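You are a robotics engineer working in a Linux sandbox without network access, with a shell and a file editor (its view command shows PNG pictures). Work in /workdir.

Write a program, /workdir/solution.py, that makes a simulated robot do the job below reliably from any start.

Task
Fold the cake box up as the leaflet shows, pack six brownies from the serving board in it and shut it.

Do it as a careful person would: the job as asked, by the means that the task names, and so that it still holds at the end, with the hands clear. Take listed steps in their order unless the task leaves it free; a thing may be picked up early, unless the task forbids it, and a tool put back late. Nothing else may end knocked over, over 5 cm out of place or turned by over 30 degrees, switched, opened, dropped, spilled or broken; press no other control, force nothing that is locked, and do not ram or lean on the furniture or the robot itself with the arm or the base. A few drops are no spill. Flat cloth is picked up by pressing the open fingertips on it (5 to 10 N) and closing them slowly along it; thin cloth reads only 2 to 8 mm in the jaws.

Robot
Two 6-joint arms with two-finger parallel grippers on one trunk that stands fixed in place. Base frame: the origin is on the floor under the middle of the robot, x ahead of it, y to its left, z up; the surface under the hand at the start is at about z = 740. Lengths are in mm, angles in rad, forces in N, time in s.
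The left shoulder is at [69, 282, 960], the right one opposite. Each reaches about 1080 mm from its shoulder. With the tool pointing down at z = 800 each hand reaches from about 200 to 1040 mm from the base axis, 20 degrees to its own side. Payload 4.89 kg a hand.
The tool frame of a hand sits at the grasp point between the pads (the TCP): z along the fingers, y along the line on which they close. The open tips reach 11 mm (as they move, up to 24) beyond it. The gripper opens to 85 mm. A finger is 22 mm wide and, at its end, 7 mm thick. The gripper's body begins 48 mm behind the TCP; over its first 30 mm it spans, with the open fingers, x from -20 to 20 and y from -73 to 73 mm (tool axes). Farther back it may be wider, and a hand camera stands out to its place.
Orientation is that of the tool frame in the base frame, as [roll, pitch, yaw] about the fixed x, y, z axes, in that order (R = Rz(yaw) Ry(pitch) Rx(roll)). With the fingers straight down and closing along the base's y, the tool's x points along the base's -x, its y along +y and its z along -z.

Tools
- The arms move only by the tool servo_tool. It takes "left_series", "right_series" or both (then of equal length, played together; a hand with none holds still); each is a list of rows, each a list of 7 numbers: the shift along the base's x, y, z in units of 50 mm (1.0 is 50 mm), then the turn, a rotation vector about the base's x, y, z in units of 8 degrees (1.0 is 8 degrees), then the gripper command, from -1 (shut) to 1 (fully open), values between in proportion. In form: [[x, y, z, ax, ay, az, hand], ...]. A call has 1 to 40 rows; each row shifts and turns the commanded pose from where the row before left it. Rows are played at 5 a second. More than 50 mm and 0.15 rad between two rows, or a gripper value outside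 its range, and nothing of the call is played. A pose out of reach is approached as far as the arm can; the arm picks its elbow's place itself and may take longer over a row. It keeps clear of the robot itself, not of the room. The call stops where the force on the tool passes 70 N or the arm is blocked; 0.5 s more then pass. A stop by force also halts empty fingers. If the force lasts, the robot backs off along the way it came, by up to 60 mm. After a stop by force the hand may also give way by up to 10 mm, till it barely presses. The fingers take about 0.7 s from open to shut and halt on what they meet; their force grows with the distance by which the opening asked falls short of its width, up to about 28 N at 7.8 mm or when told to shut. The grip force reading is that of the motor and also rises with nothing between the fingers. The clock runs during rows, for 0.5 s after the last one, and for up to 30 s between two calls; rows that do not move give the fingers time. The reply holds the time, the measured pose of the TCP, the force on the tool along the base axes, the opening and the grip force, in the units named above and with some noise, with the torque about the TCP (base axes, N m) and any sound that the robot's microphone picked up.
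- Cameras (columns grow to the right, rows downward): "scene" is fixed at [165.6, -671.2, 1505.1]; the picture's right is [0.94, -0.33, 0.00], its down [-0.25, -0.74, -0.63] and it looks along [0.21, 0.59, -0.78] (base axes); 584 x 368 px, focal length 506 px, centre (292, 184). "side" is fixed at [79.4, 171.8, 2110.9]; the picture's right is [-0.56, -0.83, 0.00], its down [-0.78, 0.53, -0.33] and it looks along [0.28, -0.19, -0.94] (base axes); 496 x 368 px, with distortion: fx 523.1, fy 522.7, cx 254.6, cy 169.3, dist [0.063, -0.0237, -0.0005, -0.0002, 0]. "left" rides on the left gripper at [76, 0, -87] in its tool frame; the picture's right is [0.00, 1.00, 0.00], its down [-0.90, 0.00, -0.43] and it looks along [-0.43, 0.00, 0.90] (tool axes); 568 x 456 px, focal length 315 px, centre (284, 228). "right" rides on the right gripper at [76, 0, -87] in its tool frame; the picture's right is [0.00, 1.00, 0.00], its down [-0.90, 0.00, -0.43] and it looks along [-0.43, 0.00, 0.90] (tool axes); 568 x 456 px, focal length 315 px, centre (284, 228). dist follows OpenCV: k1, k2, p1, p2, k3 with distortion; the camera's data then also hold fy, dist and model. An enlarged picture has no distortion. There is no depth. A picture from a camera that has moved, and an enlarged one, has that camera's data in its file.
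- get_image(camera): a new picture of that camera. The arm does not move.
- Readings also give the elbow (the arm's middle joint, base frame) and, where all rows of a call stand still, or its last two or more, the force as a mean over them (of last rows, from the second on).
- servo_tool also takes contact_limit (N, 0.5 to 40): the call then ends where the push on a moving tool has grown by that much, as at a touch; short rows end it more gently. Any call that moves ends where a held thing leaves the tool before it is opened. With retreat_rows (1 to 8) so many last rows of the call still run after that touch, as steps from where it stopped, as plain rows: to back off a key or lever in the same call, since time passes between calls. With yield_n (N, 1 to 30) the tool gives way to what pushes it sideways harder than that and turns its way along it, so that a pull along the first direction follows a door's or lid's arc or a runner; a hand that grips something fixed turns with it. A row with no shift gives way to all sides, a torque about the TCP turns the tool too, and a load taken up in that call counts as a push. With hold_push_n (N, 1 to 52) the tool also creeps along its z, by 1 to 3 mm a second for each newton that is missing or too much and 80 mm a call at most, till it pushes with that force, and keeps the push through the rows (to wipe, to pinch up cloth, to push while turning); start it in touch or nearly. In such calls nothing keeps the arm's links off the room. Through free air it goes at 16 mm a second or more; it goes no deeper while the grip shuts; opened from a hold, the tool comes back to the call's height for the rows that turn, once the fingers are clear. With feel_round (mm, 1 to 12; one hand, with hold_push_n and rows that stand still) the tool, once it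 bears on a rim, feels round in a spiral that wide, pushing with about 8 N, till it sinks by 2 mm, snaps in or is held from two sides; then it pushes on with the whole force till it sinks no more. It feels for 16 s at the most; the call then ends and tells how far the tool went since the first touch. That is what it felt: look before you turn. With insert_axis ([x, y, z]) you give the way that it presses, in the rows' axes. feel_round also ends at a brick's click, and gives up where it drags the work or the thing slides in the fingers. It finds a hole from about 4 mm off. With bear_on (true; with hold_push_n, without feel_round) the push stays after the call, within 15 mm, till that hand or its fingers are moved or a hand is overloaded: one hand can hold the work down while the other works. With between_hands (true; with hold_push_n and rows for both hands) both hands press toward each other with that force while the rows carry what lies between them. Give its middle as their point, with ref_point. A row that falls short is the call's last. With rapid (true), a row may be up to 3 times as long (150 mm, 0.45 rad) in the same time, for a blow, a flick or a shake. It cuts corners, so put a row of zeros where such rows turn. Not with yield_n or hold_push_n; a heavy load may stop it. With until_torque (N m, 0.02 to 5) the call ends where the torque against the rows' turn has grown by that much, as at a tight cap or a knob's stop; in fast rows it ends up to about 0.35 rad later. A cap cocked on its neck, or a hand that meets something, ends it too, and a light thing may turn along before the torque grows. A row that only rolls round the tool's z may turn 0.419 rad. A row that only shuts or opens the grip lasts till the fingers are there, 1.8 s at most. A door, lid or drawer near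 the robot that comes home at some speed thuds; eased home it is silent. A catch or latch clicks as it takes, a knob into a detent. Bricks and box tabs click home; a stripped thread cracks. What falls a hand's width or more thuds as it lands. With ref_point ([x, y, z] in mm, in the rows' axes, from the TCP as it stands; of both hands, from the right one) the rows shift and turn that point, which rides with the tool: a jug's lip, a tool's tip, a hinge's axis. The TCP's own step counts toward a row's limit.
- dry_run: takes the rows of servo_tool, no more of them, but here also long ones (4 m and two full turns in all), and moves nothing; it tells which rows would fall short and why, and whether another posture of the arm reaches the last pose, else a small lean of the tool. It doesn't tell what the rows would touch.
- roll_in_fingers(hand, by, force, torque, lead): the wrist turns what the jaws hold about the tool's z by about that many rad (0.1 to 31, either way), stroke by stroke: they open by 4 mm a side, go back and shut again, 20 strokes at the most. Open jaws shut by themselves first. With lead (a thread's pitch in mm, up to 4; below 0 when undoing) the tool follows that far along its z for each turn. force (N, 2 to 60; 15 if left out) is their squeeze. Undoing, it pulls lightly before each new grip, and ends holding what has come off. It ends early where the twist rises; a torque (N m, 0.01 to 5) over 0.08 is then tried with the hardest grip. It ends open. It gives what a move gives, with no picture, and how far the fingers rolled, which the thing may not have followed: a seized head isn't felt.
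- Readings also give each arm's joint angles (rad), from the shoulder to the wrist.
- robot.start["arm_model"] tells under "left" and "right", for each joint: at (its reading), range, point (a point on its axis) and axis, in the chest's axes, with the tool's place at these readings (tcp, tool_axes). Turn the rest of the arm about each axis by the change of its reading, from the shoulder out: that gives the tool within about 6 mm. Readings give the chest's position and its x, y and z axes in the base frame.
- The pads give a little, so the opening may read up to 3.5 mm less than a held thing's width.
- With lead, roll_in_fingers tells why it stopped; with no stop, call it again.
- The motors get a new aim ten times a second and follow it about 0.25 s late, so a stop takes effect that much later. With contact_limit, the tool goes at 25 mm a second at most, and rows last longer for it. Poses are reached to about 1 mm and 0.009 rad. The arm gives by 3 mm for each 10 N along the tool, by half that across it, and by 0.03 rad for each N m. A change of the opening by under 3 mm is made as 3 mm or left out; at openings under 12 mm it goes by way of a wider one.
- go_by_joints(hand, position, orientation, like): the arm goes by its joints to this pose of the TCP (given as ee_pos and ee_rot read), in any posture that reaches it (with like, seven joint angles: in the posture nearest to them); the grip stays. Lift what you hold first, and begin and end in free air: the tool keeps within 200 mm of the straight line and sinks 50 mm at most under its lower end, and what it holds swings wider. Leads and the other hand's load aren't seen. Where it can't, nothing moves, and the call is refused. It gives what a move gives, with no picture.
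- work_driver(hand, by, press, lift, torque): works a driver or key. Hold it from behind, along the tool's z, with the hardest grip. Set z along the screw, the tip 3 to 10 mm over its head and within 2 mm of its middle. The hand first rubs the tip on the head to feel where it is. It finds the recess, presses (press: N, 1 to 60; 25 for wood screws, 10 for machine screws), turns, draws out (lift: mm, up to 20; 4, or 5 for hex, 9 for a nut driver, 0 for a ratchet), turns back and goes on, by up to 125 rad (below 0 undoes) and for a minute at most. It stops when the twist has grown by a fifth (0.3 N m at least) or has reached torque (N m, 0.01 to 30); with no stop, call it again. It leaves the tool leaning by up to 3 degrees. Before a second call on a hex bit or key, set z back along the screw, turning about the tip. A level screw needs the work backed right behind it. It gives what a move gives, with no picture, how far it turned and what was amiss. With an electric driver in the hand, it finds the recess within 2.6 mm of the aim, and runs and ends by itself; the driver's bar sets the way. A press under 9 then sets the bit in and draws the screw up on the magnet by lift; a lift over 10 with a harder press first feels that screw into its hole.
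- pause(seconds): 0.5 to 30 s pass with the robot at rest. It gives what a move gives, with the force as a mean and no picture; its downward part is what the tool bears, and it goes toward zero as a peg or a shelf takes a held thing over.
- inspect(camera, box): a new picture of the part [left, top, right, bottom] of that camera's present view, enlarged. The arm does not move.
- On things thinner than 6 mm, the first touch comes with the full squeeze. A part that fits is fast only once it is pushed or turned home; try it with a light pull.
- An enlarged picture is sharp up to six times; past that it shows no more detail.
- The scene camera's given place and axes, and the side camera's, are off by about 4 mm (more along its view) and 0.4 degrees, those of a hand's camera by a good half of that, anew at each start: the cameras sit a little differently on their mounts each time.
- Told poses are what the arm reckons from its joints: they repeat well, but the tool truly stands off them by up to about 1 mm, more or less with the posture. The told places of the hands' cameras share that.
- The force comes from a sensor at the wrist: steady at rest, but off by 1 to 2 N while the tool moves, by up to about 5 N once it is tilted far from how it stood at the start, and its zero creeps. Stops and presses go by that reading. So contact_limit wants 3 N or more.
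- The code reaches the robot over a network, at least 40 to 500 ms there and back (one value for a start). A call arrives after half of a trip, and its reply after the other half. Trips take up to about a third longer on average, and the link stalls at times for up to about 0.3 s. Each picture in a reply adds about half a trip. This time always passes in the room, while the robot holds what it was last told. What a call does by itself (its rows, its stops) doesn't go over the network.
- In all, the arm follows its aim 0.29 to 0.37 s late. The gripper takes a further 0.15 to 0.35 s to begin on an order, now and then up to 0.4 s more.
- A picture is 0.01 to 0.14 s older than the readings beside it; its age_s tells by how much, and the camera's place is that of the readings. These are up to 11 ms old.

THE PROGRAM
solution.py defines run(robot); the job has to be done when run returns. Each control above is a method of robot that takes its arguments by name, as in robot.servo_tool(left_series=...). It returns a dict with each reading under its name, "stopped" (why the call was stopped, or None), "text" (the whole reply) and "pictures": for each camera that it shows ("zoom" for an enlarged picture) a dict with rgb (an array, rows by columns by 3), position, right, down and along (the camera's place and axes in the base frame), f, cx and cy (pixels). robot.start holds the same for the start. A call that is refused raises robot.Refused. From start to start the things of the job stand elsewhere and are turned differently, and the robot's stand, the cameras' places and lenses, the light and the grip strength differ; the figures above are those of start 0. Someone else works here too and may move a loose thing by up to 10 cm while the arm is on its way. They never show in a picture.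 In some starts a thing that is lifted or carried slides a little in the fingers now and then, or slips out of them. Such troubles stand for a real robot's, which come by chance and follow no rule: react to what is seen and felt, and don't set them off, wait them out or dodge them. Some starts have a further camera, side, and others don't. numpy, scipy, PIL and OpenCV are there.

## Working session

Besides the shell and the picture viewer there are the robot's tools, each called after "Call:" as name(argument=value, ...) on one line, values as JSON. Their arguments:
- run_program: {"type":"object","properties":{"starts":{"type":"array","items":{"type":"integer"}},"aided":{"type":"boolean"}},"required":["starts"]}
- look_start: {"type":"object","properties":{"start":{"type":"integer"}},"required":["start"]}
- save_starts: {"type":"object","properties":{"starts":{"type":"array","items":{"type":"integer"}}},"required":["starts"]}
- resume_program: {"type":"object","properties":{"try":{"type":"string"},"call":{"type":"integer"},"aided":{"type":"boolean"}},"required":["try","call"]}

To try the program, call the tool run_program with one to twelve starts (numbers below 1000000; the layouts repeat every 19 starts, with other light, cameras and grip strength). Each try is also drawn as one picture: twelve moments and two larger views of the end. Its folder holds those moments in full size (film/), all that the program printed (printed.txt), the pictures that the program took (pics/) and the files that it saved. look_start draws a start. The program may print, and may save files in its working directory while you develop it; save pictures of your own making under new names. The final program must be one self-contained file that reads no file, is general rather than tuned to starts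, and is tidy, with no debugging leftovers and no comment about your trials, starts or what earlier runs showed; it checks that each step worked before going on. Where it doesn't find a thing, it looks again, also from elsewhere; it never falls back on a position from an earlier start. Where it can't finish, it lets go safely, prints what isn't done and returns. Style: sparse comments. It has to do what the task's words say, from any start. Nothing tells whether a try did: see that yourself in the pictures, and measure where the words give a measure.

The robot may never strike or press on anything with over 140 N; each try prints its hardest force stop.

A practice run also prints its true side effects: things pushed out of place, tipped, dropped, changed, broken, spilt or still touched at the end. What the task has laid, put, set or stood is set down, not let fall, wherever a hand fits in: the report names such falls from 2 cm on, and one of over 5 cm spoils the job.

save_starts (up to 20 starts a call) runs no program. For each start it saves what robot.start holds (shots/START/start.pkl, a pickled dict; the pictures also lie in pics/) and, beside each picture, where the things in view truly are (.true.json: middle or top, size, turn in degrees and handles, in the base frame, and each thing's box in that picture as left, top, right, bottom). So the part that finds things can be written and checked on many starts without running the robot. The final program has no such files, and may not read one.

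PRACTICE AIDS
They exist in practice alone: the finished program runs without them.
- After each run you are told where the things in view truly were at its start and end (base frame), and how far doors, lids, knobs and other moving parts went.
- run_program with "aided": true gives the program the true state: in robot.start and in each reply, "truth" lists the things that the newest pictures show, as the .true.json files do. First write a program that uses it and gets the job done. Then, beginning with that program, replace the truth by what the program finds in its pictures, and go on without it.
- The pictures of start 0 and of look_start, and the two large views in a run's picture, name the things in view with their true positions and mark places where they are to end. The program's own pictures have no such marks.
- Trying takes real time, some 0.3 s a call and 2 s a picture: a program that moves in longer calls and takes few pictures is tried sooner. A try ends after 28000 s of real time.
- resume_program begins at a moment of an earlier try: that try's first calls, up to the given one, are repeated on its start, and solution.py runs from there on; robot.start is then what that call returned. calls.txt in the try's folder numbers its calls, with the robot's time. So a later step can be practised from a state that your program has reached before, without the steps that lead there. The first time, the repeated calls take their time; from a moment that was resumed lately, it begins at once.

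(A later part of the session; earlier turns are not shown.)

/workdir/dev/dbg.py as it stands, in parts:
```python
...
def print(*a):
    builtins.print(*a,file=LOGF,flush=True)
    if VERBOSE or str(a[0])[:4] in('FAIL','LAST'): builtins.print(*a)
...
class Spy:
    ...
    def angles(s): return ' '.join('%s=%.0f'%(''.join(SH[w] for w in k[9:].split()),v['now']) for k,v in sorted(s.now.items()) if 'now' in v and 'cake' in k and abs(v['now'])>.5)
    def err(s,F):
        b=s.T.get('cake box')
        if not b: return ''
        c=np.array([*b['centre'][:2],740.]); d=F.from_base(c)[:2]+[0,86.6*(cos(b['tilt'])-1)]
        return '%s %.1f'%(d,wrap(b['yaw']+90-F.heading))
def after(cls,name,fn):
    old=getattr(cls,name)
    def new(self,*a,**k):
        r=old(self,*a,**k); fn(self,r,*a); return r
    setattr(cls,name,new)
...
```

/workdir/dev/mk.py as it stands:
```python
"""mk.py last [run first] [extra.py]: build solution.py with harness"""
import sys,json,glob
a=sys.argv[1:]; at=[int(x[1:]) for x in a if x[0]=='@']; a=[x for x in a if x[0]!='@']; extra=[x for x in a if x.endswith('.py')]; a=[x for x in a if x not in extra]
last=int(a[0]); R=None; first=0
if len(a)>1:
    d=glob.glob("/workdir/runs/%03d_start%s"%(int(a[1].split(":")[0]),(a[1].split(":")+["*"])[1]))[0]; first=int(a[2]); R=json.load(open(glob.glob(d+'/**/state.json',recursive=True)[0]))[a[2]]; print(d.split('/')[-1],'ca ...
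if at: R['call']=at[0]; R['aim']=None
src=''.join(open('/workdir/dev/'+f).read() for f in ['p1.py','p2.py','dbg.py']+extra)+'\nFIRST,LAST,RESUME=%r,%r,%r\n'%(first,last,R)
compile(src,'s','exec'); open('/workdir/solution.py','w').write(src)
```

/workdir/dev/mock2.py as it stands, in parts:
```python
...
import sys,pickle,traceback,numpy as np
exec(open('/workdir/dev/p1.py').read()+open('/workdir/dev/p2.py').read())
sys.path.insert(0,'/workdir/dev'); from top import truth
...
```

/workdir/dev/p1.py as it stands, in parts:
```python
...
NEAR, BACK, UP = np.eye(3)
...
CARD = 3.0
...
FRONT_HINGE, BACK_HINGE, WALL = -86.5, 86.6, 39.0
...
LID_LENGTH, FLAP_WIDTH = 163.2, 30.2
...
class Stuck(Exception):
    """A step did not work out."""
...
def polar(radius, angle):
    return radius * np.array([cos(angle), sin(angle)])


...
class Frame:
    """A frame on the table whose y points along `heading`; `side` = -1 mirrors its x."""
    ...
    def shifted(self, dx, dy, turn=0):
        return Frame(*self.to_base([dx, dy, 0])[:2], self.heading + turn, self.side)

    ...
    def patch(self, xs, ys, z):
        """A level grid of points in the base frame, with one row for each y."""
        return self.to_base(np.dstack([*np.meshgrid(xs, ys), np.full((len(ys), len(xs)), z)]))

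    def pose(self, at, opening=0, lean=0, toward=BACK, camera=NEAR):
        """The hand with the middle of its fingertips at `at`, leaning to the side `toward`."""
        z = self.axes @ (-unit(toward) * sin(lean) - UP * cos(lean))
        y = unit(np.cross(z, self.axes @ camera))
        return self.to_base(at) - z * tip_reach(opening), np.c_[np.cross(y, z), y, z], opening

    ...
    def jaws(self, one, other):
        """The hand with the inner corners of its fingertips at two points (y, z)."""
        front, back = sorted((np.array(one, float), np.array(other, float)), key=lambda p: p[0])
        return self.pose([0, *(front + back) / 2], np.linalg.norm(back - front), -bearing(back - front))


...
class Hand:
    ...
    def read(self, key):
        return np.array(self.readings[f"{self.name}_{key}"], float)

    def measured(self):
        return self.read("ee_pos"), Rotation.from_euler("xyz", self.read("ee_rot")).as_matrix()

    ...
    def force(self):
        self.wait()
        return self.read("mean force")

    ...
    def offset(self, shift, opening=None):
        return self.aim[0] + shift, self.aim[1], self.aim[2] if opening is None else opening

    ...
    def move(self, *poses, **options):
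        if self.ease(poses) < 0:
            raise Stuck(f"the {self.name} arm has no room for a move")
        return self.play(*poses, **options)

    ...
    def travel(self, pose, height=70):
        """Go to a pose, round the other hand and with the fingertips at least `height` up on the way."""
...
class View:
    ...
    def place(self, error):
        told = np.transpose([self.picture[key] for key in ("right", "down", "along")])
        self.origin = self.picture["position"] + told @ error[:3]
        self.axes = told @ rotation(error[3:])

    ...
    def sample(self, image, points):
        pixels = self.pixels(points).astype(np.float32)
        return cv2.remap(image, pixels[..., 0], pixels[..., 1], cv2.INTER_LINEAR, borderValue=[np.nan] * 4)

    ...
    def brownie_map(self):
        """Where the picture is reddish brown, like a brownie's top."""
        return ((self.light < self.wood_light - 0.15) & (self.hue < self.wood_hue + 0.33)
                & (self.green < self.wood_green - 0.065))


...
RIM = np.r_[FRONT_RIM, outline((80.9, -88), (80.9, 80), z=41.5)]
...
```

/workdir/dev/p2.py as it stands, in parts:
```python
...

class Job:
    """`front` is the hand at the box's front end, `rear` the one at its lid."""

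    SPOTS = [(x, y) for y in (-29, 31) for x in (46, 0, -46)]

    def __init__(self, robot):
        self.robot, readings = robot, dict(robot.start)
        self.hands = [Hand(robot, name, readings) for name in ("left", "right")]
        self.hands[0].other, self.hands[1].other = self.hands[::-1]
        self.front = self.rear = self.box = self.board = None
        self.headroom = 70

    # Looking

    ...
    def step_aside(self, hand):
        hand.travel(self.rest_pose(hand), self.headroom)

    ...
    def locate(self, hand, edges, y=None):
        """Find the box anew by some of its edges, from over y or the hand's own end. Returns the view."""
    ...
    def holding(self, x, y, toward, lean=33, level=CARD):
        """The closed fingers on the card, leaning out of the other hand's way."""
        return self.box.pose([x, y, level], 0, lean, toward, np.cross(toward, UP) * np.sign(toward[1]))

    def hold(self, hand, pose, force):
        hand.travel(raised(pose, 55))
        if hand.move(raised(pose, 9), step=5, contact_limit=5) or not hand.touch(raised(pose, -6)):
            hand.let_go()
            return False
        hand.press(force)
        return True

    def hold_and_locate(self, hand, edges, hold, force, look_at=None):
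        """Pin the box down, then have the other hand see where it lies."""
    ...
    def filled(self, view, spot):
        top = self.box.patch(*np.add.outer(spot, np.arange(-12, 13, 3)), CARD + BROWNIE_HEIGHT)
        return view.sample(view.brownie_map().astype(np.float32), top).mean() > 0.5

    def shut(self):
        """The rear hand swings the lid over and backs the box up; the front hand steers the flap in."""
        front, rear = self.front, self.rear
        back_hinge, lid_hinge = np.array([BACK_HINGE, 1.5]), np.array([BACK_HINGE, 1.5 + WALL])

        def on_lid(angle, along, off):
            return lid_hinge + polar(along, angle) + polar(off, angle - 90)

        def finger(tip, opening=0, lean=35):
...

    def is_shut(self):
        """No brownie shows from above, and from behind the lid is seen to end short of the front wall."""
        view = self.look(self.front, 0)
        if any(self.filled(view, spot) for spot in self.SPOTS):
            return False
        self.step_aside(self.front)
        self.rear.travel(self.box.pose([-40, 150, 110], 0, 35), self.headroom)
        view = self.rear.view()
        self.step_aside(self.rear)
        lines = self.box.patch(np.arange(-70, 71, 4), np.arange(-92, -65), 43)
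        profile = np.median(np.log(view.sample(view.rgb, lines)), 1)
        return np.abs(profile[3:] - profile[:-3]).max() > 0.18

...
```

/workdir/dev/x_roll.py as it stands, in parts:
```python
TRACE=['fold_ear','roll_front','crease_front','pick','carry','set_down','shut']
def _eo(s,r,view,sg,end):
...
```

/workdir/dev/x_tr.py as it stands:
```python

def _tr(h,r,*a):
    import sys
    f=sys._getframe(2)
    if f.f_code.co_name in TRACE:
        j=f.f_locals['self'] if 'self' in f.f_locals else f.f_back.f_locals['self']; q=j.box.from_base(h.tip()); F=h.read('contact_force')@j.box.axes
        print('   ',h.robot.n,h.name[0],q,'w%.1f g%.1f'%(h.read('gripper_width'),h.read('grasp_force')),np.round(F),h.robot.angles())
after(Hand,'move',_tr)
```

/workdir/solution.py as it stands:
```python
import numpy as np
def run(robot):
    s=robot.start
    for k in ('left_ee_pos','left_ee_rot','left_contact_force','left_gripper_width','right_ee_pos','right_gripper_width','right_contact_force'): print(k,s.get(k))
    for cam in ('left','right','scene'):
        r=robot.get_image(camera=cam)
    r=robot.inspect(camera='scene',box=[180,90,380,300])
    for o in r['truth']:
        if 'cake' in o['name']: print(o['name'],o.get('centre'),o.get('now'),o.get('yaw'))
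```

```bash
cd /workdir; python - <<'EOF'
s=open('dev/p2.py').read()
a=s.index('    def shut(self):'); b=s.index('    def is_shut(self):')
new='''    def lower_lid(self):
        """Bring the upright lid down till it stands ajar, with the jaws opening along it."""
        lid = LidPlane(self.box)
        self.rear.move(*(lid.on_lid(*stage) for stage in (
            (128, 120, 7, 20), (134, 105, 6, 45), (140, 88, 4, 70), (146, 72, 3, 82), (149, 60, 2, 82))), step=5)

    def swing_lid(self):
        """The rear hand swings the lid over while the front hand holds the box."""
        front, rear = self.front, self.rear
        self.hold_and_locate(front, RIM, (0, -77, -BACK, 42, 46), 25, look_at=60)
        lid = LidPlane(self.box)
        rear.travel(lid.finger((312, 40)), self.headroom)
        rear.move(*(lid.finger(polar(185, a) + (BACK_HINGE + 8 * a / 90, CARD / 2)) for a in range(10, 91, 4)),
                  step=12)
        rear.move(*(lid.on_lid(a, 190 - a / 2, 8) for a in range(94, 123, 4)), step=8)
        self.lower_lid()
        way_out = ((0, 0, 30), (0, -30, 38), (0, -60, 86))
        front.move(*(front.offset(self.box.axes @ shift) for shift in way_out), step=8)
        front.move(front.aim, rest=2)
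        front.aim = (*front.measured(), 0)
        self.headroom = 210

    def regain_lid(self):
        """Get behind a lid that has sprung half open."""
        self.locate(self.front, RIM, -110)
        self.step_aside(self.front)
        self.rear.travel(LidPlane(self.box).on_lid(118, 130, 8), self.headroom)
        self.lower_lid()

    def tuck_flap(self):
        """The rear hand backs the box up; the front hand bends the flap in and presses the lid home."""
        front, rear, lid = self.front, self.rear, LidPlane(self.box)
        rear.move(lid.behind(156, 95), lid.behind(158, 87), step=3)
        for gap in (19, 17, 15):
            front.move(lid.on_corner(22, 35, off=50), lid.on_corner(22, 35, off=10), rest=2)
            idle = front.force()
            front.move(lid.on_corner(gap + 2, 35), lid.on_corner(gap + 1, 50), step=3)
            for stage in ((gap, 65, 26, 1), (gap, 80, 26, 2), (gap - 1, 100, 22, 4)):
                front.move(lid.on_corner(*stage), step=2, rest=2)
            if (idle - front.force()) @ self.box.axes[:, 1] > 1.5:
                break
        # The flap has to be well down inside the front wall before the finger lets it spring back.
        for stage in ((13, 103, 18, 5), (9, 103, 18, 5), (6.5, 97, 12, 5)):
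            front.move(lid.on_corner(*stage), step=2, rest=2)
        front.move(lid.on_lid(176, 133, 1.5, 60, -5), step=1.5, rest=2)
        front.move(lid.on_lid(180, 133, -0.5, 60, -5), step=2, rest=2)
        front.move(front.offset(UP * 42), step=4)
        rear.move(lid.behind(158, 100), step=6)
        rear.move(rear.offset(UP * 80), step=6)
        self.step_aside(rear)

    def shut(self):
        for approach in (self.swing_lid, self.regain_lid, self.regain_lid):
            approach()
            self.tuck_flap()
            if self.is_shut():
                return
        raise Stuck("the lid did not stay shut")

'''
s=s[:a]+new+s[b:]
s=s.replace('''class Job:
''','''class LidPlane:
    """Poses of the hand by points (y, z) in the plane in which the lid swings; at 180 it is shut."""

    def __init__(self, box):
        self.box = box

    @staticmethod
    def point(angle, along, off):
        return (BACK_HINGE, CARD / 2 + WALL) + polar(along, angle) + polar(off, angle - 90)

    def finger(self, tip, opening=0, lean=35):
        """One fingertip's inner corner at `tip`, the other on the side to which the hand leans."""
        return self.box.pose([0, *tip + np.sign(lean) * polar(opening / 2, -lean)], opening, lean)

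    def on_lid(self, angle, along, off, opening=0, lean=35):
        return self.finger(self.point(angle, along, off), opening, lean)

    def behind(self, angle, y):
        """One finger on the lid, the other at y behind the back wall, where it keeps the box in place."""
        return self.box.jaws(self.point(angle, 60, CARD / 2), (y, 25))

    def on_corner(self, gap, flap, down=26, squeeze=0, off=0):
        """One finger on the lid, which stands `gap` open, the other `down` the flap, bent by `flap`."""
        angle = 180 - gap
        on_flap = (self.point(angle, LID_LENGTH, off) + polar(down, angle + flap)
                   + polar(CARD / 2 - squeeze, angle + flap - 90))
        return self.box.jaws(self.point(angle, LID_LENGTH - 30, off + CARD / 2), on_flap)


class Job:
''')
open('dev/p2.py','w').write(s)
EOF
awk 'length>110 {print FILENAME": "FNR": "length}' dev/p1.py dev/p2.py
sed -i "s/'set_down','shut'\]/'set_down','swing_lid','regain_lid','tuck_flap','lower_lid']/" dev/x_roll.py
cat > dev/x_regain.py <<'EOF'
def _shut2(s):
    s.headroom=210; s.step_aside(s.rear)
    print('first',s.is_shut())
    for approach in (s.regain_lid, s.regain_lid):
        approach(); s.tuck_flap()
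        if s.is_shut(): return
    raise Stuck('no')
Job.shut=_shut2
VERBOSE=True
EOF
python dev/mk.py 7 99:62 7 @336 x_tr.py x_roll.py x_regain.py
```

```text
dev/p2.py: 603: 113
dev/p2.py: 611: 111
099_start62 call 307
```

Call:
resume_program(try="098_start62", call=336, aided=true)

```text
start 62: the program ran to its end; ended at 977 s after 32 calls; force stops 0; side effects: none; picture: runs/104_start62/film.png
truly, at the start (base frame, mm): cake box middle [694.0, 187.0, 741.0], turned 137.0 degrees; brownie middle [669.0, -123.0, 759.0], turned -137.0 degrees; cake box inside top [693.0, 186.0, 743.0], turned 137.0 degrees; brownie middle [821.0, 31.0, 759.0], turned -139.0 degrees; brownie middle [869.0, 84.0, 759.0], turned -132.0 degrees; brownie middle [620.0, -176.0, 759.0], turned -133.0 degrees; brownie middle [717.0, -69.0, 759.0], turned -130.0 degrees; brownie middle [772.0, -22.0, 759.0], turned -134.0 degrees; cake box right side middle [619.0, 256.0, 741.0], turned to 0.0 degrees (shut 90.0, open 0.0); cake box right front ear middle [692.0, 335.0, 741.0], turned to 0.0 degrees (shut 90.0, open 0.0); cake box right back ear middle [548.0, 178.0, 741.0], turned to 0.0 degrees (shut 90.0, open 0.0); cake box front wall middle [766.0, 266.0, 741.0], turned to -0.0 degrees (shut 90.0, open 0.0); cake box wall top middle [781.0, 283.0, 741.0], turned to 0.0 degrees (shut 90.0, open 0.0); cake box inner wall middle [796.0, 299.0, 741.0], turned to 0.0 degrees (shut 90.0, open 0.0); cake box back wall middle [622.0, 109.0, 741.0], turned to -0.0 degrees (shut 90.0, open 0.0); cake box left lid wing middle [620.0, -29.0, 741.0], turned to 0.0 degrees (shut 90.0, open 0.0)
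truly, at the end (base frame, mm): cake box middle [653.0, 130.0, 741.0], turned 137.0 degrees; cake box inside top [652.0, 129.0, 743.0], turned 137.0 degrees; cake box right side middle [594.0, 185.0, 761.0], turned to 92.0 degrees (shut 90.0, open 0.0); cake box right lid wing middle [594.0, 178.0, 764.0], turned to 92.5 degrees (shut 90.0, open 0.0)
truly, parts that move: cake box right side turns from 90 (shut) to 0 (open) degrees: 0 at the start, 0 to 92 on the way, 92 at the end; cake box right front ear turns from 90 (shut) to 0 (open) degrees: 0 at the start, 0 to 89.5 on the way, 89.5 at the end; cake box right back ear turns from 90 (shut) to 0 (open) degrees: 0 at the start, 0 to 107.5 on the way, 89.4 at the end; cake box front wall turns from 90 (shut) to 0 (open) degrees: -0 at the start, -0 to 89.3 on the way, 89.2 at the end; cake box wall top turns from 90 (shut) to 0 (open) degrees: 0 at the start, 0 to 92.4 on the way, 92.2 at the end; cake box inner wall turns from 90 (shut) to 0 (open) degrees: 0 at the start, 0 to 86.8 on the way, 86.8 at the end; cake box back wall turns from 90 (shut) to 0 (open) degrees: -0 at the start, -0 to 88.9 on the way, 86.8 at the end; cake box left lid wing turns from 90 (shut) to 0 (open) degrees: 0 at the start, 0 to 94.8 on the way, 92.8 at the end
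  shut? False 0.69
first False
  loc 342 l [-0.4  0.7] 0.4 f18 fw=89 inw=87 Llidwg=93 Ls=89 lid=52 lidflap=41 Rlidwg=93 wtop=92
  boxmove 345 [648. 131.] [666. 151.]
    345 r [-0.6 69.5 56.6] w85.2 g8.2 [ 1.  4. 16.] bw=69 Lbe=101 Llidwg=88 Ls=89 lid=64 Rbe=101 Rlidwg=88 Rs=89
    346 r [-0.7 59.9 57.6] w71.6 g12.2 [ 1.  8. 26.] bw=72 Lbe=108 Llidwg=88 Ls=90 lid=64 Rbe=108 Rlidwg=88 Rs=90
    347 l [ -0.2 -58.3 104.5] w55.2 g1.5 [ 1. -1.  2.] bw=81 Lbe=99 Llidwg=95 lid=67 lidflap=90 Rbe=99 Rlidwg=95 wtop=92
  boxmove 349 [669. 149.] [661. 140.]
  STOP 349 stopped in row 7 (left hand): the held thing left the tool; the commanded pose is now the measured one
    349 l [  0.6 -62.8  86.1] w51.2 g0.6 [ 1. -1.  0.] bw=84 fw=89 inw=87 Lbe=89 lid=75 lidflap=73 Rbe=89 wtop=92
    350 l [  0.  -62.6  80.5] w48.4 g0.2 [ 1. -1.  0.] bw=84 fw=89 inw=87 Lbe=89 lid=78 lidflap=70 Rbe=89 wtop=92
    351 l [  0.1 -60.   78.4] w45.2 g0.1 [ 1. -2.  0.] bw=85 fw=89 inw=87 Lbe=89 lid=79 lidflap=68 Rbe=89 wtop=92
    352 l [ -0.2 -55.4  76.4] w33.6 g1.6 [ 1. -5.  1.] bw=85 fw=89 inw=87 Lbe=89 lid=78 lidflap=98 Rbe=89 wtop=92
    354 l [ -0.1 -56.5  65.5] w28.8 g3.0 [ 2. -5.  1.] bw=85 fw=89 inw=87 Lbe=89 lid=82 lidflap=108 Rbe=89 wtop=92
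    355 l [  0.2 -57.9  55.8] w28.8 g3.5 [-0. -6.  1.] bw=86 fw=89 inw=87 Lbe=89 lid=85 lidflap=108 Rbe=89 wtop=92
    356 l [ -0.3 -59.6  52.6] w28.8 g4.0 [ 2. -6.  2.] bw=86 fw=89 inw=87 Lbe=89 lid=87 lidflap=100 Rbe=89 wtop=92
    357 l [ -0.3 -75.9  48.9] w60.4 g0.6 [ 1. -1.  1.] bw=86 fw=89 inw=87 Lbe=89 lid=90 lidflap=88 Rbe=89 wtop=92
    358 l [ -0.2 -76.5  37. ] w60.0 g0.2 [ 1. -1.  1.] bw=87 fw=89 inw=87 Lbe=89 lid=94 lidflap=85 Rbe=89 wtop=92
    359 l [  0.3 -76.4  78. ] w60.0 g0.0 [ 1. -1. -0.] bw=87 fw=89 inw=87 Lbe=89 lid=94 lidflap=85 Rbe=89 wtop=92
    360 r [-0.1 65.6 44.2] w79.2 g0.1 [-0. -0.  1.] bw=87 fw=89 inw=87 Lbe=89 lid=94 lidflap=85 Rbe=89 wtop=92
    361 r [  0.2  66.1 123.5] w79.2 g0.0 [-0.  1. -0.] bw=87 fw=89 inw=87 lid=94 lidflap=85 Rbe=89 Rlidwg=92 wtop=92
  shut? True 0.99
LAST 7 shutting the box call 368 t977 Rlidwg=92 Rs=92
```

```bash
cd /workdir; python - <<'EOF'
s=open('dev/p2.py').read()
a=s.index('    def lower_lid(self):'); b=s.index('    def tuck_flap(self):')
new='''    def swing_lid(self):
        """The rear hand swings the lid up and over while the front hand holds the box."""
        self.hold_and_locate(self.front, RIM, self.ON_FRONT_WALL, 25, look_at=60)
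        lid = LidPlane(self.box)
        self.rear.travel(lid.finger((312, 40)), self.headroom)
        self.rear.move(*(lid.finger(polar(185, a) + (BACK_HINGE + 8 * a / 90, CARD / 2))
                         for a in range(10, 91, 4)), step=12)
        self.rear.move(*(lid.on_lid(a, 190 - a / 2, 8) for a in range(94, 123, 4)), step=8)
        self.headroom = 210

    def regain_lid(self):
        """Hold the box again and get behind a lid that has sprung half open."""
        self.locate(self.front, RIM, -110)
        if not self.hold(self.front, self.holding(*self.ON_FRONT_WALL), 25):
            raise Stuck("the box could not be held down")
        self.rear.travel(LidPlane(self.box).on_lid(118, 130, 8), self.headroom)

    def lower_lid(self):
        """The rear hand leaves the lid ajar and backs the box up; the front hand slips out from under it."""
        front, rear, lid = self.front, self.rear, LidPlane(self.box)
        stages = ((128, 120, 7, 20), (134, 105, 6, 45), (140, 88, 4, 70), (146, 72, 3, 82), (149, 60, 2, 82))
        rear.move(*(lid.on_lid(*stage) for stage in stages), step=5)
        way_out = ((0, 0, 30), (0, -30, 38), (0, -60, 86))
        front.move(*(front.offset(self.box.axes @ shift) for shift in way_out), step=8)
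        front.move(front.aim, rest=2)
        front.aim = (*front.measured(), 0)
        rear.move(lid.behind(156, 95), lid.behind(158, 87), step=3)

'''
s=s[:a]+new+s[b:]
s=s.replace('''        """The rear hand backs the box up; the front hand bends the flap in and presses the lid home."""
        front, rear, lid = self.front, self.rear, LidPlane(self.box)
        rear.move(lid.behind(156, 95), lid.behind(158, 87), step=3)
''','''        """The front hand bends the flap in and presses the lid home."""
        front, rear, lid = self.front, self.rear, LidPlane(self.box)
''')
s=s.replace('''            approach()
            self.tuck_flap()
''','''            approach()
            self.lower_lid()
            self.tuck_flap()
''')
s=s.replace('''    SPOTS = [(x, y) for y in (-29, 31) for x in (46, 0, -46)]
''','''    SPOTS = [(x, y) for y in (-29, 31) for x in (46, 0, -46)]
    ON_FRONT_WALL = (0, -77, -BACK, 42, 46)
''')
open('dev/p2.py','w').write(s)
EOF
awk 'length>110 {print FILENAME": "FNR": "length}' dev/p1.py dev/p2.py
sed -i 's/approach(); s.tuck_flap()/approach(); s.lower_lid(); s.tuck_flap()/' dev/x_regain.py
python dev/mk.py 7 99:62 7 @336 x_tr.py x_roll.py x_regain.py
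```

```text
099_start62 call 307
```

Call:
resume_program(try="098_start62", call=336, aided=true)

```text
start 62: the program ran to its end; ended at 989 s after 37 calls; force stops 0; side effects: none; picture: runs/105_start62/film.png
truly, at the start (base frame, mm): cake box middle [694.0, 187.0, 741.0], turned 137.0 degrees; brownie middle [669.0, -123.0, 759.0], turned -137.0 degrees; cake box inside top [693.0, 186.0, 743.0], turned 137.0 degrees; brownie middle [821.0, 31.0, 759.0], turned -139.0 degrees; brownie middle [869.0, 84.0, 759.0], turned -132.0 degrees; brownie middle [620.0, -176.0, 759.0], turned -133.0 degrees; brownie middle [717.0, -69.0, 759.0], turned -130.0 degrees; brownie middle [772.0, -22.0, 759.0], turned -134.0 degrees; cake box right side middle [619.0, 256.0, 741.0], turned to 0.0 degrees (shut 90.0, open 0.0); cake box right front ear middle [692.0, 335.0, 741.0], turned to 0.0 degrees (shut 90.0, open 0.0); cake box right back ear middle [548.0, 178.0, 741.0], turned to 0.0 degrees (shut 90.0, open 0.0); cake box front wall middle [766.0, 266.0, 741.0], turned to -0.0 degrees (shut 90.0, open 0.0); cake box wall top middle [781.0, 283.0, 741.0], turned to 0.0 degrees (shut 90.0, open 0.0); cake box inner wall middle [796.0, 299.0, 741.0], turned to 0.0 degrees (shut 90.0, open 0.0); cake box back wall middle [622.0, 109.0, 741.0], turned to -0.0 degrees (shut 90.0, open 0.0); cake box left lid wing middle [620.0, -29.0, 741.0], turned to 0.0 degrees (shut 90.0, open 0.0)
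truly, at the end (base frame, mm): cake box middle [649.0, 131.0, 741.0], turned 138.0 degrees; cake box inside top [648.0, 130.0, 743.0], turned 138.0 degrees; cake box right side middle [590.0, 186.0, 761.0], turned to 91.9 degrees (shut 90.0, open 0.0); cake box right lid wing middle [590.0, 180.0, 764.0], turned to 92.5 degrees (shut 90.0, open 0.0)
truly, parts that move: cake box right side turns from 90 (shut) to 0 (open) degrees: 0 at the start, 0 to 92 on the way, 91.9 at the end; cake box right front ear turns from 90 (shut) to 0 (open) degrees: 0 at the start, 0 to 89.5 on the way, 89.5 at the end; cake box right back ear turns from 90 (shut) to 0 (open) degrees: 0 at the start, 0 to 109.9 on the way, 89.4 at the end; cake box front wall turns from 90 (shut) to 0 (open) degrees: -0 at the start, -0 to 89.7 on the way, 89.3 at the end; cake box wall top turns from 90 (shut) to 0 (open) degrees: 0 at the start, 0 to 94.3 on the way, 94.3 at the end; cake box inner wall turns from 90 (shut) to 0 (open) degrees: 0 at the start, 0 to 86.6 on the way, 84.6 at the end; cake box back wall turns from 90 (shut) to 0 (open) degrees: -0 at the start, -0 to 86.8 on the way, 86.8 at the end; cake box left lid wing turns from 90 (shut) to 0 (open) degrees: 0 at the start, 0 to 93.3 on the way, 92.7 at the end
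  shut? False 0.68
first False
  loc 342 l [-0.5  0.6] 0.4 f19 fw=89 inw=87 Llidwg=93 lid=52 lidflap=41 Rfe=90 Rlidwg=93 wtop=92
    348 r [-1.  69.6 70.8] w85.6 g10.3 [ 1.  8. 38.] bw=72 fw=90 inw=85 Lbe=110 lid=64 Rbe=110 Rfe=90 wtop=94
    349 l [   0.9 -136.9  117.8] w0.0 g25.4 [ 2. -3. -1.] bw=82 Lbe=89 Llidwg=93 lid=69 lidflap=48 Rbe=89 Rlidwg=93 Rs=92
    350 l [   0.9 -136.7  117.7] w0.0 g25.4 [ 2. -3. -1.] bw=82 Lbe=89 Llidwg=93 lid=69 lidflap=48 Rbe=89 Rlidwg=93 Rs=92
    351 r [-0.1 59.7 44. ] w68.4 g1.0 [-1.  1.  2.] bw=84 Lbe=89 Llidwg=93 lid=74 lidflap=48 Rbe=89 Rlidwg=93 Rs=92
    352 l [ -0.1 -59.4 104.5] w54.8 g0.0 [ 1. -1.  0.] bw=84 Lbe=89 Llidwg=93 lid=75 lidflap=48 Rbe=89 Rlidwg=93 wtop=94
    354 l [ -0.5 -63.9  86.5] w52.0 g0.2 [ 0. -0. -0.] bw=84 fw=89 inw=85 Lbe=89 lid=76 lidflap=48 Rbe=89 wtop=94
    355 l [ -0.7 -62.7  81.8] w48.0 g0.3 [ 2. -1. -0.] bw=84 fw=89 inw=85 Lbe=89 lid=77 lidflap=61 Rbe=89 wtop=94
    356 l [ -0.5 -59.4  78.7] w45.2 g0.7 [ 1. -3.  1.] bw=84 fw=89 inw=85 Lbe=89 lid=77 lidflap=76 Rbe=89 wtop=94
    357 l [ -0.5 -54.8  77.2] w32.0 g1.9 [ 2. -5.  1.] bw=84 fw=89 inw=85 Lbe=89 lid=77 lidflap=101 Rbe=89 wtop=94
    359 l [ -0.8 -57.   66.3] w29.6 g2.2 [ 2. -6.  1.] bw=85 fw=89 inw=85 Lbe=89 lid=82 lidflap=104 Rbe=89 wtop=94
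    360 l [ -1.  -58.1  56.4] w29.6 g2.0 [ 2. -5.  1.] bw=86 fw=89 inw=85 Lbe=89 lid=85 lidflap=105 Rbe=89 wtop=94
  STOP 361 stopped in row 4 (left hand): the held thing left the tool; the commanded pose is now the measured one
    361 l [ -0.7 -60.9  53. ] w28.4 g1.8 [ 1. -5.  0.] bw=86 fw=89 inw=85 Lbe=89 lid=87 lidflap=92 Rbe=89 wtop=94
    362 l [  0.4 -74.2  48.6] w60.4 g0.1 [2. 0. 1.] bw=86 fw=89 inw=85 Lbe=89 lid=90 lidflap=88 Rbe=89 wtop=94
    363 l [  0.2 -74.8  37.2] w60.4 g0.2 [ 1. -1.  1.] bw=87 fw=89 inw=85 lid=94 lidflap=85 Rbe=89 Rfe=90 wtop=94
    364 l [  0.2 -74.7  78.9] w60.4 g0.0 [ 1. -1. -1.] bw=87 fw=89 inw=85 Lbe=89 lid=94 lidflap=85 Rbe=89 wtop=94
    365 r [-0.5 66.5 43.9] w79.2 g0.0 [-1.  0.  0.] bw=87 fw=89 inw=85 Lbe=89 lid=94 lidflap=85 Rbe=89 wtop=94
    366 r [ -0.2  66.6 124. ] w79.2 g0.0 [-0. -0. -0.] bw=87 fw=89 inw=85 lid=94 lidflap=85 Rbe=89 Rfe=90 wtop=94
  shut? True 1.02
LAST 7 shutting the box call 373 t989 Rlidwg=92 Rs=92
```

```bash
cd /workdir; python - <<'EOF'
s=open('dev/p2.py').read()
a='''        stages = ((128, 120, 7, 20), (134, 105, 6, 45), (140, 88, 4, 70), (146, 72, 3, 82), (149, 60, 2, 82))
'''
b='''        stages = ((128, 120, 7, 25), (134, 100, 6, 60), (139, 80, 4, 82, 29), (146, 66, 3, 82, 32),
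                  (149, 60, 2, 82))
'''
assert a in s
open('dev/p2.py','w').write(s.replace(a,b))
EOF
python dev/mk.py 7 99:62 7 @336 x_tr.py x_roll.py x_regain.py
```

```text
099_start62 call 307
```

Call:
resume_program(try="098_start62", call=336, aided=true)

```text
start 62: the program ran to its end; ended at 989 s after 37 calls; force stops 0; side effects: none; picture: runs/106_start62/film.png
truly, at the start (base frame, mm): cake box middle [694.0, 187.0, 741.0], turned 137.0 degrees; brownie middle [669.0, -123.0, 759.0], turned -137.0 degrees; cake box inside top [693.0, 186.0, 743.0], turned 137.0 degrees; brownie middle [821.0, 31.0, 759.0], turned -139.0 degrees; brownie middle [869.0, 84.0, 759.0], turned -132.0 degrees; brownie middle [620.0, -176.0, 759.0], turned -133.0 degrees; brownie middle [717.0, -69.0, 759.0], turned -130.0 degrees; brownie middle [772.0, -22.0, 759.0], turned -134.0 degrees; cake box right side middle [619.0, 256.0, 741.0], turned to 0.0 degrees (shut 90.0, open 0.0); cake box right front ear middle [692.0, 335.0, 741.0], turned to 0.0 degrees (shut 90.0, open 0.0); cake box right back ear middle [548.0, 178.0, 741.0], turned to 0.0 degrees (shut 90.0, open 0.0); cake box front wall middle [766.0, 266.0, 741.0], turned to -0.0 degrees (shut 90.0, open 0.0); cake box wall top middle [781.0, 283.0, 741.0], turned to 0.0 degrees (shut 90.0, open 0.0); cake box inner wall middle [796.0, 299.0, 741.0], turned to 0.0 degrees (shut 90.0, open 0.0); cake box back wall middle [622.0, 109.0, 741.0], turned to -0.0 degrees (shut 90.0, open 0.0); cake box left lid wing middle [620.0, -29.0, 741.0], turned to 0.0 degrees (shut 90.0, open 0.0)
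truly, at the end (base frame, mm): cake box middle [649.0, 132.0, 741.0], turned 138.0 degrees; cake box inside top [647.0, 130.0, 743.0], turned 138.0 degrees; cake box right side middle [589.0, 186.0, 761.0], turned to 91.9 degrees (shut 90.0, open 0.0); cake box right lid wing middle [589.0, 179.0, 764.0], turned to 92.6 degrees (shut 90.0, open 0.0)
truly, parts that move: cake box right side turns from 90 (shut) to 0 (open) degrees: 0 at the start, 0 to 92 on the way, 91.9 at the end; cake box right front ear turns from 90 (shut) to 0 (open) degrees: 0 at the start, 0 to 89.5 on the way, 89.5 at the end; cake box right back ear turns from 90 (shut) to 0 (open) degrees: 0 at the start, 0 to 108.2 on the way, 89.4 at the end; cake box front wall turns from 90 (shut) to 0 (open) degrees: -0 at the start, -0 to 89.4 on the way, 89.3 at the end; cake box wall top turns from 90 (shut) to 0 (open) degrees: 0 at the start, 0 to 94.9 on the way, 94.6 at the end; cake box inner wall turns from 90 (shut) to 0 (open) degrees: 0 at the start, 0 to 86.6 on the way, 84.4 at the end; cake box back wall turns from 90 (shut) to 0 (open) degrees: -0 at the start, -0 to 86.8 on the way, 86.8 at the end; cake box left lid wing turns from 90 (shut) to 0 (open) degrees: 0 at the start, 0 to 93.5 on the way, 92.8 at the end
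  shut? False 0.67
first False
  loc 342 l [-0.5  0.6] 0.3 f20 fw=89 inw=87 Llidwg=93 lid=52 lidflap=41 Rfe=90 Rlidwg=93 wtop=92
    348 r [-1.  70.7 69.2] w86.4 g11.0 [ 0.  9. 37.] bw=72 fw=89 inw=84 Lbe=108 lid=64 Rbe=108 Rfe=90 wtop=95
    349 l [   1.3 -136.6  117.7] w0.0 g25.4 [ 2. -2. -1.] bw=82 Lbe=89 Llidwg=94 lid=69 lidflap=48 Rbe=89 Rlidwg=93 Rs=92
    350 l [   1.3 -136.4  117.6] w0.0 g25.4 [ 2. -3. -1.] bw=82 Lbe=89 Llidwg=94 lid=69 lidflap=48 Rbe=89 Rlidwg=93 wtop=95
    351 r [ 0.2 60.  43.5] w68.0 g0.7 [-1.  1.  2.] bw=85 Lbe=89 Llidwg=93 lid=75 lidflap=48 Rbe=89 Rlidwg=93 Rs=92
    352 l [ -0.1 -59.7 104.2] w54.0 g0.0 [ 1. -0. -0.] bw=84 Lbe=89 Llidwg=93 lid=75 lidflap=48 Rbe=89 Rlidwg=93 wtop=95
    354 l [ -0.4 -64.2  86.8] w51.2 g0.2 [ 1. -1.  0.] bw=84 fw=89 inw=84 Lbe=89 lid=76 lidflap=48 Rbe=89 wtop=95
    355 l [ -1.  -63.3  80.9] w48.0 g0.0 [ 1. -1.  0.] bw=84 fw=89 inw=84 Lbe=89 lid=77 lidflap=60 Rbe=89 wtop=95
    356 l [ -0.8 -60.1  78.7] w45.2 g0.5 [ 1. -2.  1.] bw=84 fw=89 inw=84 Lbe=89 lid=77 lidflap=74 Rbe=89 wtop=95
    357 l [ -0.8 -55.4  76.5] w31.6 g1.6 [ 1. -4.  1.] bw=84 fw=89 inw=84 Lbe=89 lid=78 lidflap=101 Rbe=89 wtop=95
  STOP 359 stopped in row 8 (left hand): the held thing left the tool; the commanded pose is now the measured one
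    359 l [ -0.9 -57.2  65.8] w29.6 g1.9 [ 1. -4.  0.] bw=85 fw=89 inw=84 Lbe=89 lid=82 lidflap=103 Rbe=89 wtop=95
    360 l [ -0.1 -58.   56. ] w29.6 g1.8 [ 1. -5.  1.] bw=86 fw=89 inw=84 Lbe=89 lid=85 lidflap=103 Rbe=89 wtop=95
  STOP 361 stopped in row 4 (left hand): the held thing left the tool; the commanded pose is now the measured one
    361 l [ -0.2 -60.6  52.5] w30.0 g1.1 [ 1. -4. -0.] bw=86 fw=89 inw=84 Lbe=89 lid=88 lidflap=88 Rbe=89 wtop=95
    362 l [ -0.1 -74.9  48.2] w60.4 g0.5 [ 1. -0.  0.] bw=86 fw=89 inw=84 Lbe=89 lid=90 lidflap=88 Rbe=89 wtop=95
    363 l [ -0.1 -75.2  36.8] w60.4 g0.2 [ 1. -1.  0.] bw=87 fw=89 inw=84 lid=94 lidflap=85 Rbe=89 Rfe=90 wtop=95
    364 l [  0.4 -75.2  77.9] w60.4 g0.1 [ 1. -1. -1.] bw=87 fw=89 inw=84 Lbe=89 lid=94 lidflap=85 Rbe=89 wtop=95
    365 r [ 0.2 67.5 44.4] w78.8 g0.0 [-0.  0.  0.] bw=87 fw=89 inw=84 Lbe=89 lid=94 lidflap=85 Rbe=89 wtop=95
    366 r [  0.2  67.5 123.6] w78.8 g0.1 [-1.  0. -0.] bw=87 fw=89 inw=84 lid=94 lidflap=85 Rbe=89 Rfe=90 wtop=95
  shut? True 1.07
LAST 7 shutting the box call 373 t989 Rlidwg=93 Rs=92
```

```bash
cd /workdir; python - <<'EOF'
s=open('dev/p2.py').read()
a=s.index('    def swing_lid(self):'); b=s.index('    def tuck_flap(self):')
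new='''    def swing_lid(self):
        """The rear hand swings the lid over till it stands ajar, while the front hand holds the box."""
        self.hold_and_locate(self.front, RIM, self.ON_FRONT_WALL, 25, look_at=60)
        rear, lid = self.rear, LidPlane(self.box)
        rear.travel(lid.finger((312, 40)), self.headroom)
        rear.move(*(lid.finger(polar(185, a) + (BACK_HINGE + 8 * a / 90, CARD / 2))
                    for a in range(10, 91, 4)), step=12)
        rear.move(*(lid.on_lid(a, 190 - a / 2, 8) for a in range(94, 123, 4)), step=8)
        rear.move(lid.on_lid(128, 120, 7, 25), lid.on_lid(134, 100, 6, 60), lid.on_lid(139, 80, 4, 82, 29),
                  lid.on_lid(146, 66, 3, 82, 32), lid.on_lid(149, 60, 2, 82), step=5)
        self.headroom = 210
        self.slip_out()
        rear.move(lid.behind(156, 95), lid.behind(158, 87), step=3)

    def regain_lid(self):
        """Lower a lid that has sprung half open, with the back wall upright so that the wings go in."""
        self.locate(self.front, RIM, -110)
        if not self.hold(self.front, self.holding(*self.ON_FRONT_WALL), 25):
            raise Stuck("the box could not be held down")
        rear, lid = self.rear, LidPlane(self.box)
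        rear.travel(lid.behind(130, 105, 42), self.headroom)
        rear.move(lid.behind(135, 100, 34), lid.behind(138, 87, 33), step=3, rest=2)
        rear.move(lid.behind(149, 87, 29), step=3)
        self.slip_out()
        rear.move(lid.behind(158, 87), step=3)

    def slip_out(self):
        """The front hand ends its hold and draws back from under the flap."""
        front = self.front
        way_out = ((0, 0, 30), (0, -30, 38), (0, -60, 86))
        front.move(*(front.offset(self.box.axes @ shift) for shift in way_out), step=8)
        front.move(front.aim, rest=2)
        front.aim = (*front.measured(), 0)

'''
s=s[:a]+new+s[b:]
s=s.replace('''            self.lower_lid()
''','')
s=s.replace('''    def behind(self, angle, y):
        """One finger on the lid, the other at y behind the back wall, where it keeps the box in place."""
        return self.box.jaws(self.point(angle, 60, CARD / 2), (y, 25))
''','''    def behind(self, angle, y, z=25):
        """One finger on the lid, the other behind the back wall, where it keeps the box in place."""
        return self.box.jaws(self.point(angle, 60, CARD / 2), (y, z))
''')
open('dev/p2.py','w').write(s)
EOF
awk 'length>110 {print FILENAME": "FNR": "length}' dev/p1.py dev/p2.py
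sed -i 's/s.lower_lid(); //' dev/x_regain.py; sed -i "s/'lower_lid'/'slip_out'/" dev/x_roll.py
python dev/mk.py 7 99:62 7 @336 x_tr.py x_roll.py x_regain.py
```

```text
099_start62 call 307
```

Call:
resume_program(try="098_start62", call=336, aided=true)

```text
start 62: the program ran to its end; ended at 995 s after 43 calls; force stops 1, the hardest at 71 N; side effects: brownie box roll is still touched; brownie box lid is still touched; brownie box flap is still touched; picture: runs/107_start62/film.png
truly, at the start (base frame, mm): cake box middle [694.0, 187.0, 741.0], turned 137.0 degrees; brownie middle [669.0, -123.0, 759.0], turned -137.0 degrees; cake box inside top [693.0, 186.0, 743.0], turned 137.0 degrees; brownie middle [821.0, 31.0, 759.0], turned -139.0 degrees; brownie middle [869.0, 84.0, 759.0], turned -132.0 degrees; brownie middle [620.0, -176.0, 759.0], turned -133.0 degrees; brownie middle [717.0, -69.0, 759.0], turned -130.0 degrees; brownie middle [772.0, -22.0, 759.0], turned -134.0 degrees; cake box right side middle [619.0, 256.0, 741.0], turned to 0.0 degrees (shut 90.0, open 0.0); cake box right front ear middle [692.0, 335.0, 741.0], turned to 0.0 degrees (shut 90.0, open 0.0); cake box right back ear middle [548.0, 178.0, 741.0], turned to 0.0 degrees (shut 90.0, open 0.0); cake box front wall middle [766.0, 266.0, 741.0], turned to -0.0 degrees (shut 90.0, open 0.0); cake box wall top middle [781.0, 283.0, 741.0], turned to 0.0 degrees (shut 90.0, open 0.0); cake box inner wall middle [796.0, 299.0, 741.0], turned to 0.0 degrees (shut 90.0, open 0.0); cake box back wall middle [622.0, 109.0, 741.0], turned to -0.0 degrees (shut 90.0, open 0.0); cake box left lid wing middle [620.0, -29.0, 741.0], turned to 0.0 degrees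 (shut 90.0, open 0.0)
truly, at the end (base frame, mm): cake box middle [644.0, 125.0, 741.0], turned 138.0 degrees; brownie middle [630.0, 177.0, 754.0], turned -132.0 degrees; cake box inside top [643.0, 124.0, 743.0], turned 138.0 degrees; brownie middle [663.0, 147.0, 754.0], turned -132.0 degrees; brownie middle [697.0, 115.0, 754.0], turned -132.0 degrees; brownie middle [593.0, 138.0, 754.0], turned -141.0 degrees; brownie middle [621.0, 101.0, 754.0], turned -132.0 degrees; brownie middle [663.0, 75.0, 754.0], turned -123.0 degrees; cake box wall top middle [700.0, 187.0, 780.0], turned to 93.0 degrees (shut 90.0, open 0.0); cake box lid middle [577.0, 51.0, 819.0], turned to 108.4 degrees (shut 90.0, open 0.0); cake box lid flap middle [597.0, 73.0, 881.0], turned to 148.0 degrees (shut 90.0, open 0.0); cake box front wall middle [702.0, 190.0, 761.0], turned to 89.2 degrees (shut 90.0, open 0.0); cake box inner wall middle [698.0, 184.0, 761.0], turned to 85.9 degrees (shut 90.0, open 0.0); cake box left lid wing middle [643.0, 11.0, 817.0], turned to 94.8 degrees (shut 90.0, open 0.0); cake box right lid wing middle [531.0, 113.0, 817.0], turned to 94.6 degrees (shut 90.0, open 0.0); cake box back wall middle [573.0, 46.0, 741.0], turned to -0.1 degrees (shut 90.0, open 0.0)
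truly, parts that move: cake box right side turns from 90 (shut) to 0 (open) degrees: 0 at the start, 0 to 89.3 on the way, 89.3 at the end; cake box right front ear turns from 90 (shut) to 0 (open) degrees: 0 at the start, 0 to 89.5 on the way, 89.5 at the end; cake box right back ear turns from 90 (shut) to 0 (open) degrees: 0 at the start, 0 to 145.1 on the way, 85.7 at the end; cake box front wall turns from 90 (shut) to 0 (open) degrees: -0 at the start, -0 to 89.3 on the way, 89.2 at the end; cake box wall top turns from 90 (shut) to 0 (open) degrees: 0 at the start, 0 to 93 on the way, 93 at the end; cake box inner wall turns from 90 (shut) to 0 (open) degrees: 0 at the start, 0 to 86.6 on the way, 85.9 at the end; cake box back wall turns from 90 (shut) to 0 (open) degrees: -0 at the start, -0.5 to 84.8 on the way, -0.1 at the end; cake box left lid wing turns from 90 (shut) to 0 (open) degrees: 0 at the start, 0 to 104.5 on the way, 94.8 at the end
lidwg=103 lid=115 lidflap=152 Rbe=136 Rlidwg=102 wtop=93
    352 r [ 0.7 56.3 77.1] w88.8 g26.0 [ -2. -12.  64.] Lbe=144 Llidwg=104 lid=120 lidflap=153 Rbe=145 Rlidwg=104 wtop=93
    353 l [  1.2 -59.6 103.7] w54.0 g0.0 [ 1. -0.  0.] Lbe=144 Llidwg=104 lid=120 lidflap=153 Rbe=145 Rlidwg=104 wtop=93
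    355 l [  0.2 -64.6  85.6] w51.2 g0.0 [ 1. -0. -0.] fw=89 inw=86 Llidwg=104 lid=120 lidflap=153 Rbe=145 Rlidwg=104 wtop=93
    356 l [ -0.4 -62.8  80.5] w48.0 g0.1 [ 1. -1.  0.] fw=89 inw=86 Llidwg=104 lid=120 lidflap=153 Rbe=145 Rlidwg=104 wtop=93
    357 l [  0.6 -59.7  77.7] w44.0 g0.2 [ 2. -1. -0.] fw=89 inw=86 Llidwg=104 lid=120 lidflap=153 Rfe=90 Rlidwg=104 wtop=93
    358 l [ -0.3 -54.9  75.5] w33.2 g0.1 [ 1. -2.  0.] fw=89 inw=86 Llidwg=104 lid=120 lidflap=153 Rfe=90 Rlidwg=104 wtop=93
    360 l [  0.  -55.1  64.9] w30.0 g0.1 [ 1. -2.  0.] fw=89 inw=86 Llidwg=104 lid=120 lidflap=153 Rfe=90 Rlidwg=104 wtop=93
    361 l [  0.2 -57.   54.9] w30.0 g0.0 [ 1. -2.  0.] fw=89 inw=86 Llidwg=104 lid=120 lidflap=153 Rfe=90 Rlidwg=104 wtop=93
    362 l [ -0.1 -58.5  51.5] w30.0 g0.1 [ 1. -1.  0.] fw=89 inw=86 Llidwg=104 lid=120 lidflap=153 Rfe=90 Rlidwg=104 wtop=93
    363 l [  0.3 -75.9  48.3] w60.8 g0.1 [ 1. -1. -0.] fw=89 inw=86 Llidwg=104 lid=120 lidflap=153 Rfe=90 Rlidwg=104 wtop=93
    364 l [  0.6 -76.3  36.9] w60.8 g0.0 [ 1. -1.  0.] fw=89 inw=86 Llidwg=104 lid=120 lidflap=153 Rfe=90 Rlidwg=104 wtop=93
    365 l [  0.2 -75.8  78.1] w60.8 g0.0 [ 1. -1. -0.] fw=89 inw=86 Llidwg=104 lid=120 lidflap=153 Rfe=90 Rlidwg=104 wtop=93
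    366 r [ 0.4 60.5 74.6] w88.8 g26.0 [ -1. -19.  57.] fw=89 inw=86 Llidwg=104 lid=124 lidflap=154 Rfe=90 Rlidwg=104 wtop=93
  STOP 367 stopped in row 10 (right hand): the held thing left the tool; the commanded pose is now the measured one
    368 r [  0.1  65.2 124.8] w79.2 g0.2 [ 0. -1. -0.] fw=89 inw=86 Llidwg=94 lid=84 lidflap=92 Rfe=90 Rlidwg=94 wtop=93
  shut? False 0.69
  loc 373 l [-0.9 -0.1] 0.2 f15 fw=89 inw=86 Llidwg=94 Ls=89 lidflap=92 Rfe=90 Rs=89 wtop=93
  STOP 379 stopped in row 5 (right hand): the force on the tool passed its limit at 71 N (the readings are from after the
FAIL Stuck('the right hand was stopped: stopped in row 5 (right hand): the force on the tool passed its limit at 71 N (the readings are from after the stop); the commanded pose is now the measured one') call 379 fw=89 inw=86 Llidwg=95 lid=108 lidflap=148 Rfe=90 Rlidwg=95 wtop=93 [('_shut2', 1329), ('regain_lid', 1140), ('move', 262), ('play', 285)]
```

```bash
cd /workdir; python - <<'EOF'
s=open('dev/p2.py').read()
a=s.index('    def swing_lid(self):'); b=s.index('    def is_shut(self):')
new='''    def swing_lid(self):
        """The rear hand swings the lid over till it stands ajar, while the front hand holds the box."""
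        front, rear = self.front, self.rear
        self.hold_and_locate(front, RIM, (0, -77, -BACK, 42, 46), 25, look_at=60)
        lid = LidPlane(self.box)
        rear.travel(lid.finger((312, 40)), self.headroom)
        rear.move(*(lid.finger(polar(185, a) + (BACK_HINGE + 8 * a / 90, CARD / 2))
                    for a in range(10, 91, 4)), step=12)
        rear.move(*(lid.on_lid(a, 190 - a / 2, 8) for a in range(94, 123, 4)), step=8)
        rear.move(lid.on_lid(128, 120, 7, 20), lid.on_lid(134, 105, 6, 45), lid.on_lid(140, 88, 4, 70),
                  lid.on_lid(146, 72, 3, 82), lid.on_lid(149, 60, 2, 82), step=5)
        way_out = ((0, 0, 30), (0, -30, 38), (0, -60, 86))
        front.move(*(front.offset(self.box.axes @ shift) for shift in way_out), step=8)
        front.move(front.aim, rest=2)
        front.aim = (*front.measured(), 0)
        rear.move(lid.behind(156, 95), lid.behind(158, 87), step=3)

    def tuck_flap(self):
        """The front hand bends the flap in and presses the lid home."""
        hand, lid = self.front, LidPlane(self.box)
        for gap in (19, 17, 15):
            hand.move(lid.on_corner(22, 35, off=50), lid.on_corner(22, 35, off=10), rest=2)
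            idle = hand.force()
            hand.move(lid.on_corner(gap + 2, 35), lid.on_corner(gap + 1, 50), step=3)
            for stage in ((gap, 65, 26, 1), (gap, 80, 26, 2), (gap - 1, 100, 22, 4)):
                hand.move(lid.on_corner(*stage), step=2, rest=2)
            if (idle - hand.force()) @ self.box.axes[:, 1] > 1.5:
                break
        # The flap has to be well down inside the front wall before the finger lets it spring back.
        for stage in ((13, 103, 18, 5), (9, 103, 18, 5), (6.5, 97, 12, 5)):
            hand.move(lid.on_corner(*stage), step=2, rest=2)
        hand.move(lid.on_lid(176, 133, 1.5, 60, -5), step=1.5, rest=2)
        hand.move(lid.on_lid(180, 133, -0.5, 60, -5), step=2, rest=2)
        hand.move(hand.offset(UP * 42), step=4)
        hand.move(hand.offset(UP * 45), step=10)

    def lid_is_down(self):
        """From low in front, no brownie shows under the flap."""
        high, low = (self.box.pose([0, -140, z], 0, 42, -BACK) for z in (130, 70))
        self.front.move(high, low, rest=2)
        view = self.front.view()
        self.front.move(high)
        return not any(self.filled(view, spot) for spot in self.SPOTS)

    def shut(self):
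        self.swing_lid()
        for _ in range(3):
            self.tuck_flap()
            if self.lid_is_down():
                break
        self.rear.move(LidPlane(self.box).behind(158, 100), step=6)
        self.rear.move(self.rear.offset(UP * 80), step=6)
        self.step_aside(self.rear)
        if not self.is_shut():
            raise Stuck("the lid did not stay shut")

'''
s=s[:a]+new+s[b:]
s=s.replace('''    ON_FRONT_WALL = (0, -77, -BACK, 42, 46)
''','')
s=s.replace('''    def behind(self, angle, y, z=25):''','''    def behind(self, angle, y):''').replace("CARD / 2), (y, z))","CARD / 2), (y, 25))")
open('dev/p2.py','w').write(s)
EOF
awk 'length>110 {print FILENAME": "FNR": "length}' dev/p1.py dev/p2.py
sed -i "s/'regain_lid','tuck_flap','slip_out'/'tuck_flap','shut'/" dev/x_roll.py
cat >> dev/x_roll.py <<'EOF'
def _down(s,r):
    v=s._last; m=v.brownie_map().astype(np.float32)
    print('  down?',r,np.array([10*v.sample(m,s.box.patch(*np.add.outer(sp,np.arange(-12,13,3)),25)).mean() for sp in s.SPOTS]))
after(Job,'lid_is_down',_down)
EOF
cat > dev/x_regain.py <<'EOF'
def _sw(s):
    s.box=s.box.shifted(0,0)
    b=s.robot.get_image(camera='scene'); print(s.robot.err(s.box))
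    c=s.robot.T['cake box']; s.box=Frame(*c['centre'][:2],s.box.heading,s.box.side); s.headroom=170
    hand,lid=s.front,LidPlane(s.box)
    hand.move(lid.on_lid(180, 133, -0.5, 60, -5), step=2, rest=2)
    hand.move(hand.offset(UP * 42), step=4)
    hand.move(hand.offset(UP * 45), step=10)
    print('first',s.lid_is_down(),s.robot.angles())
Job.swing_lid=_sw
VERBOSE=True
EOF
python dev/mk.py 7 99:62 7 @331 x_tr.py x_roll.py x_regain.py
```

```text
099_start62 call 307
```

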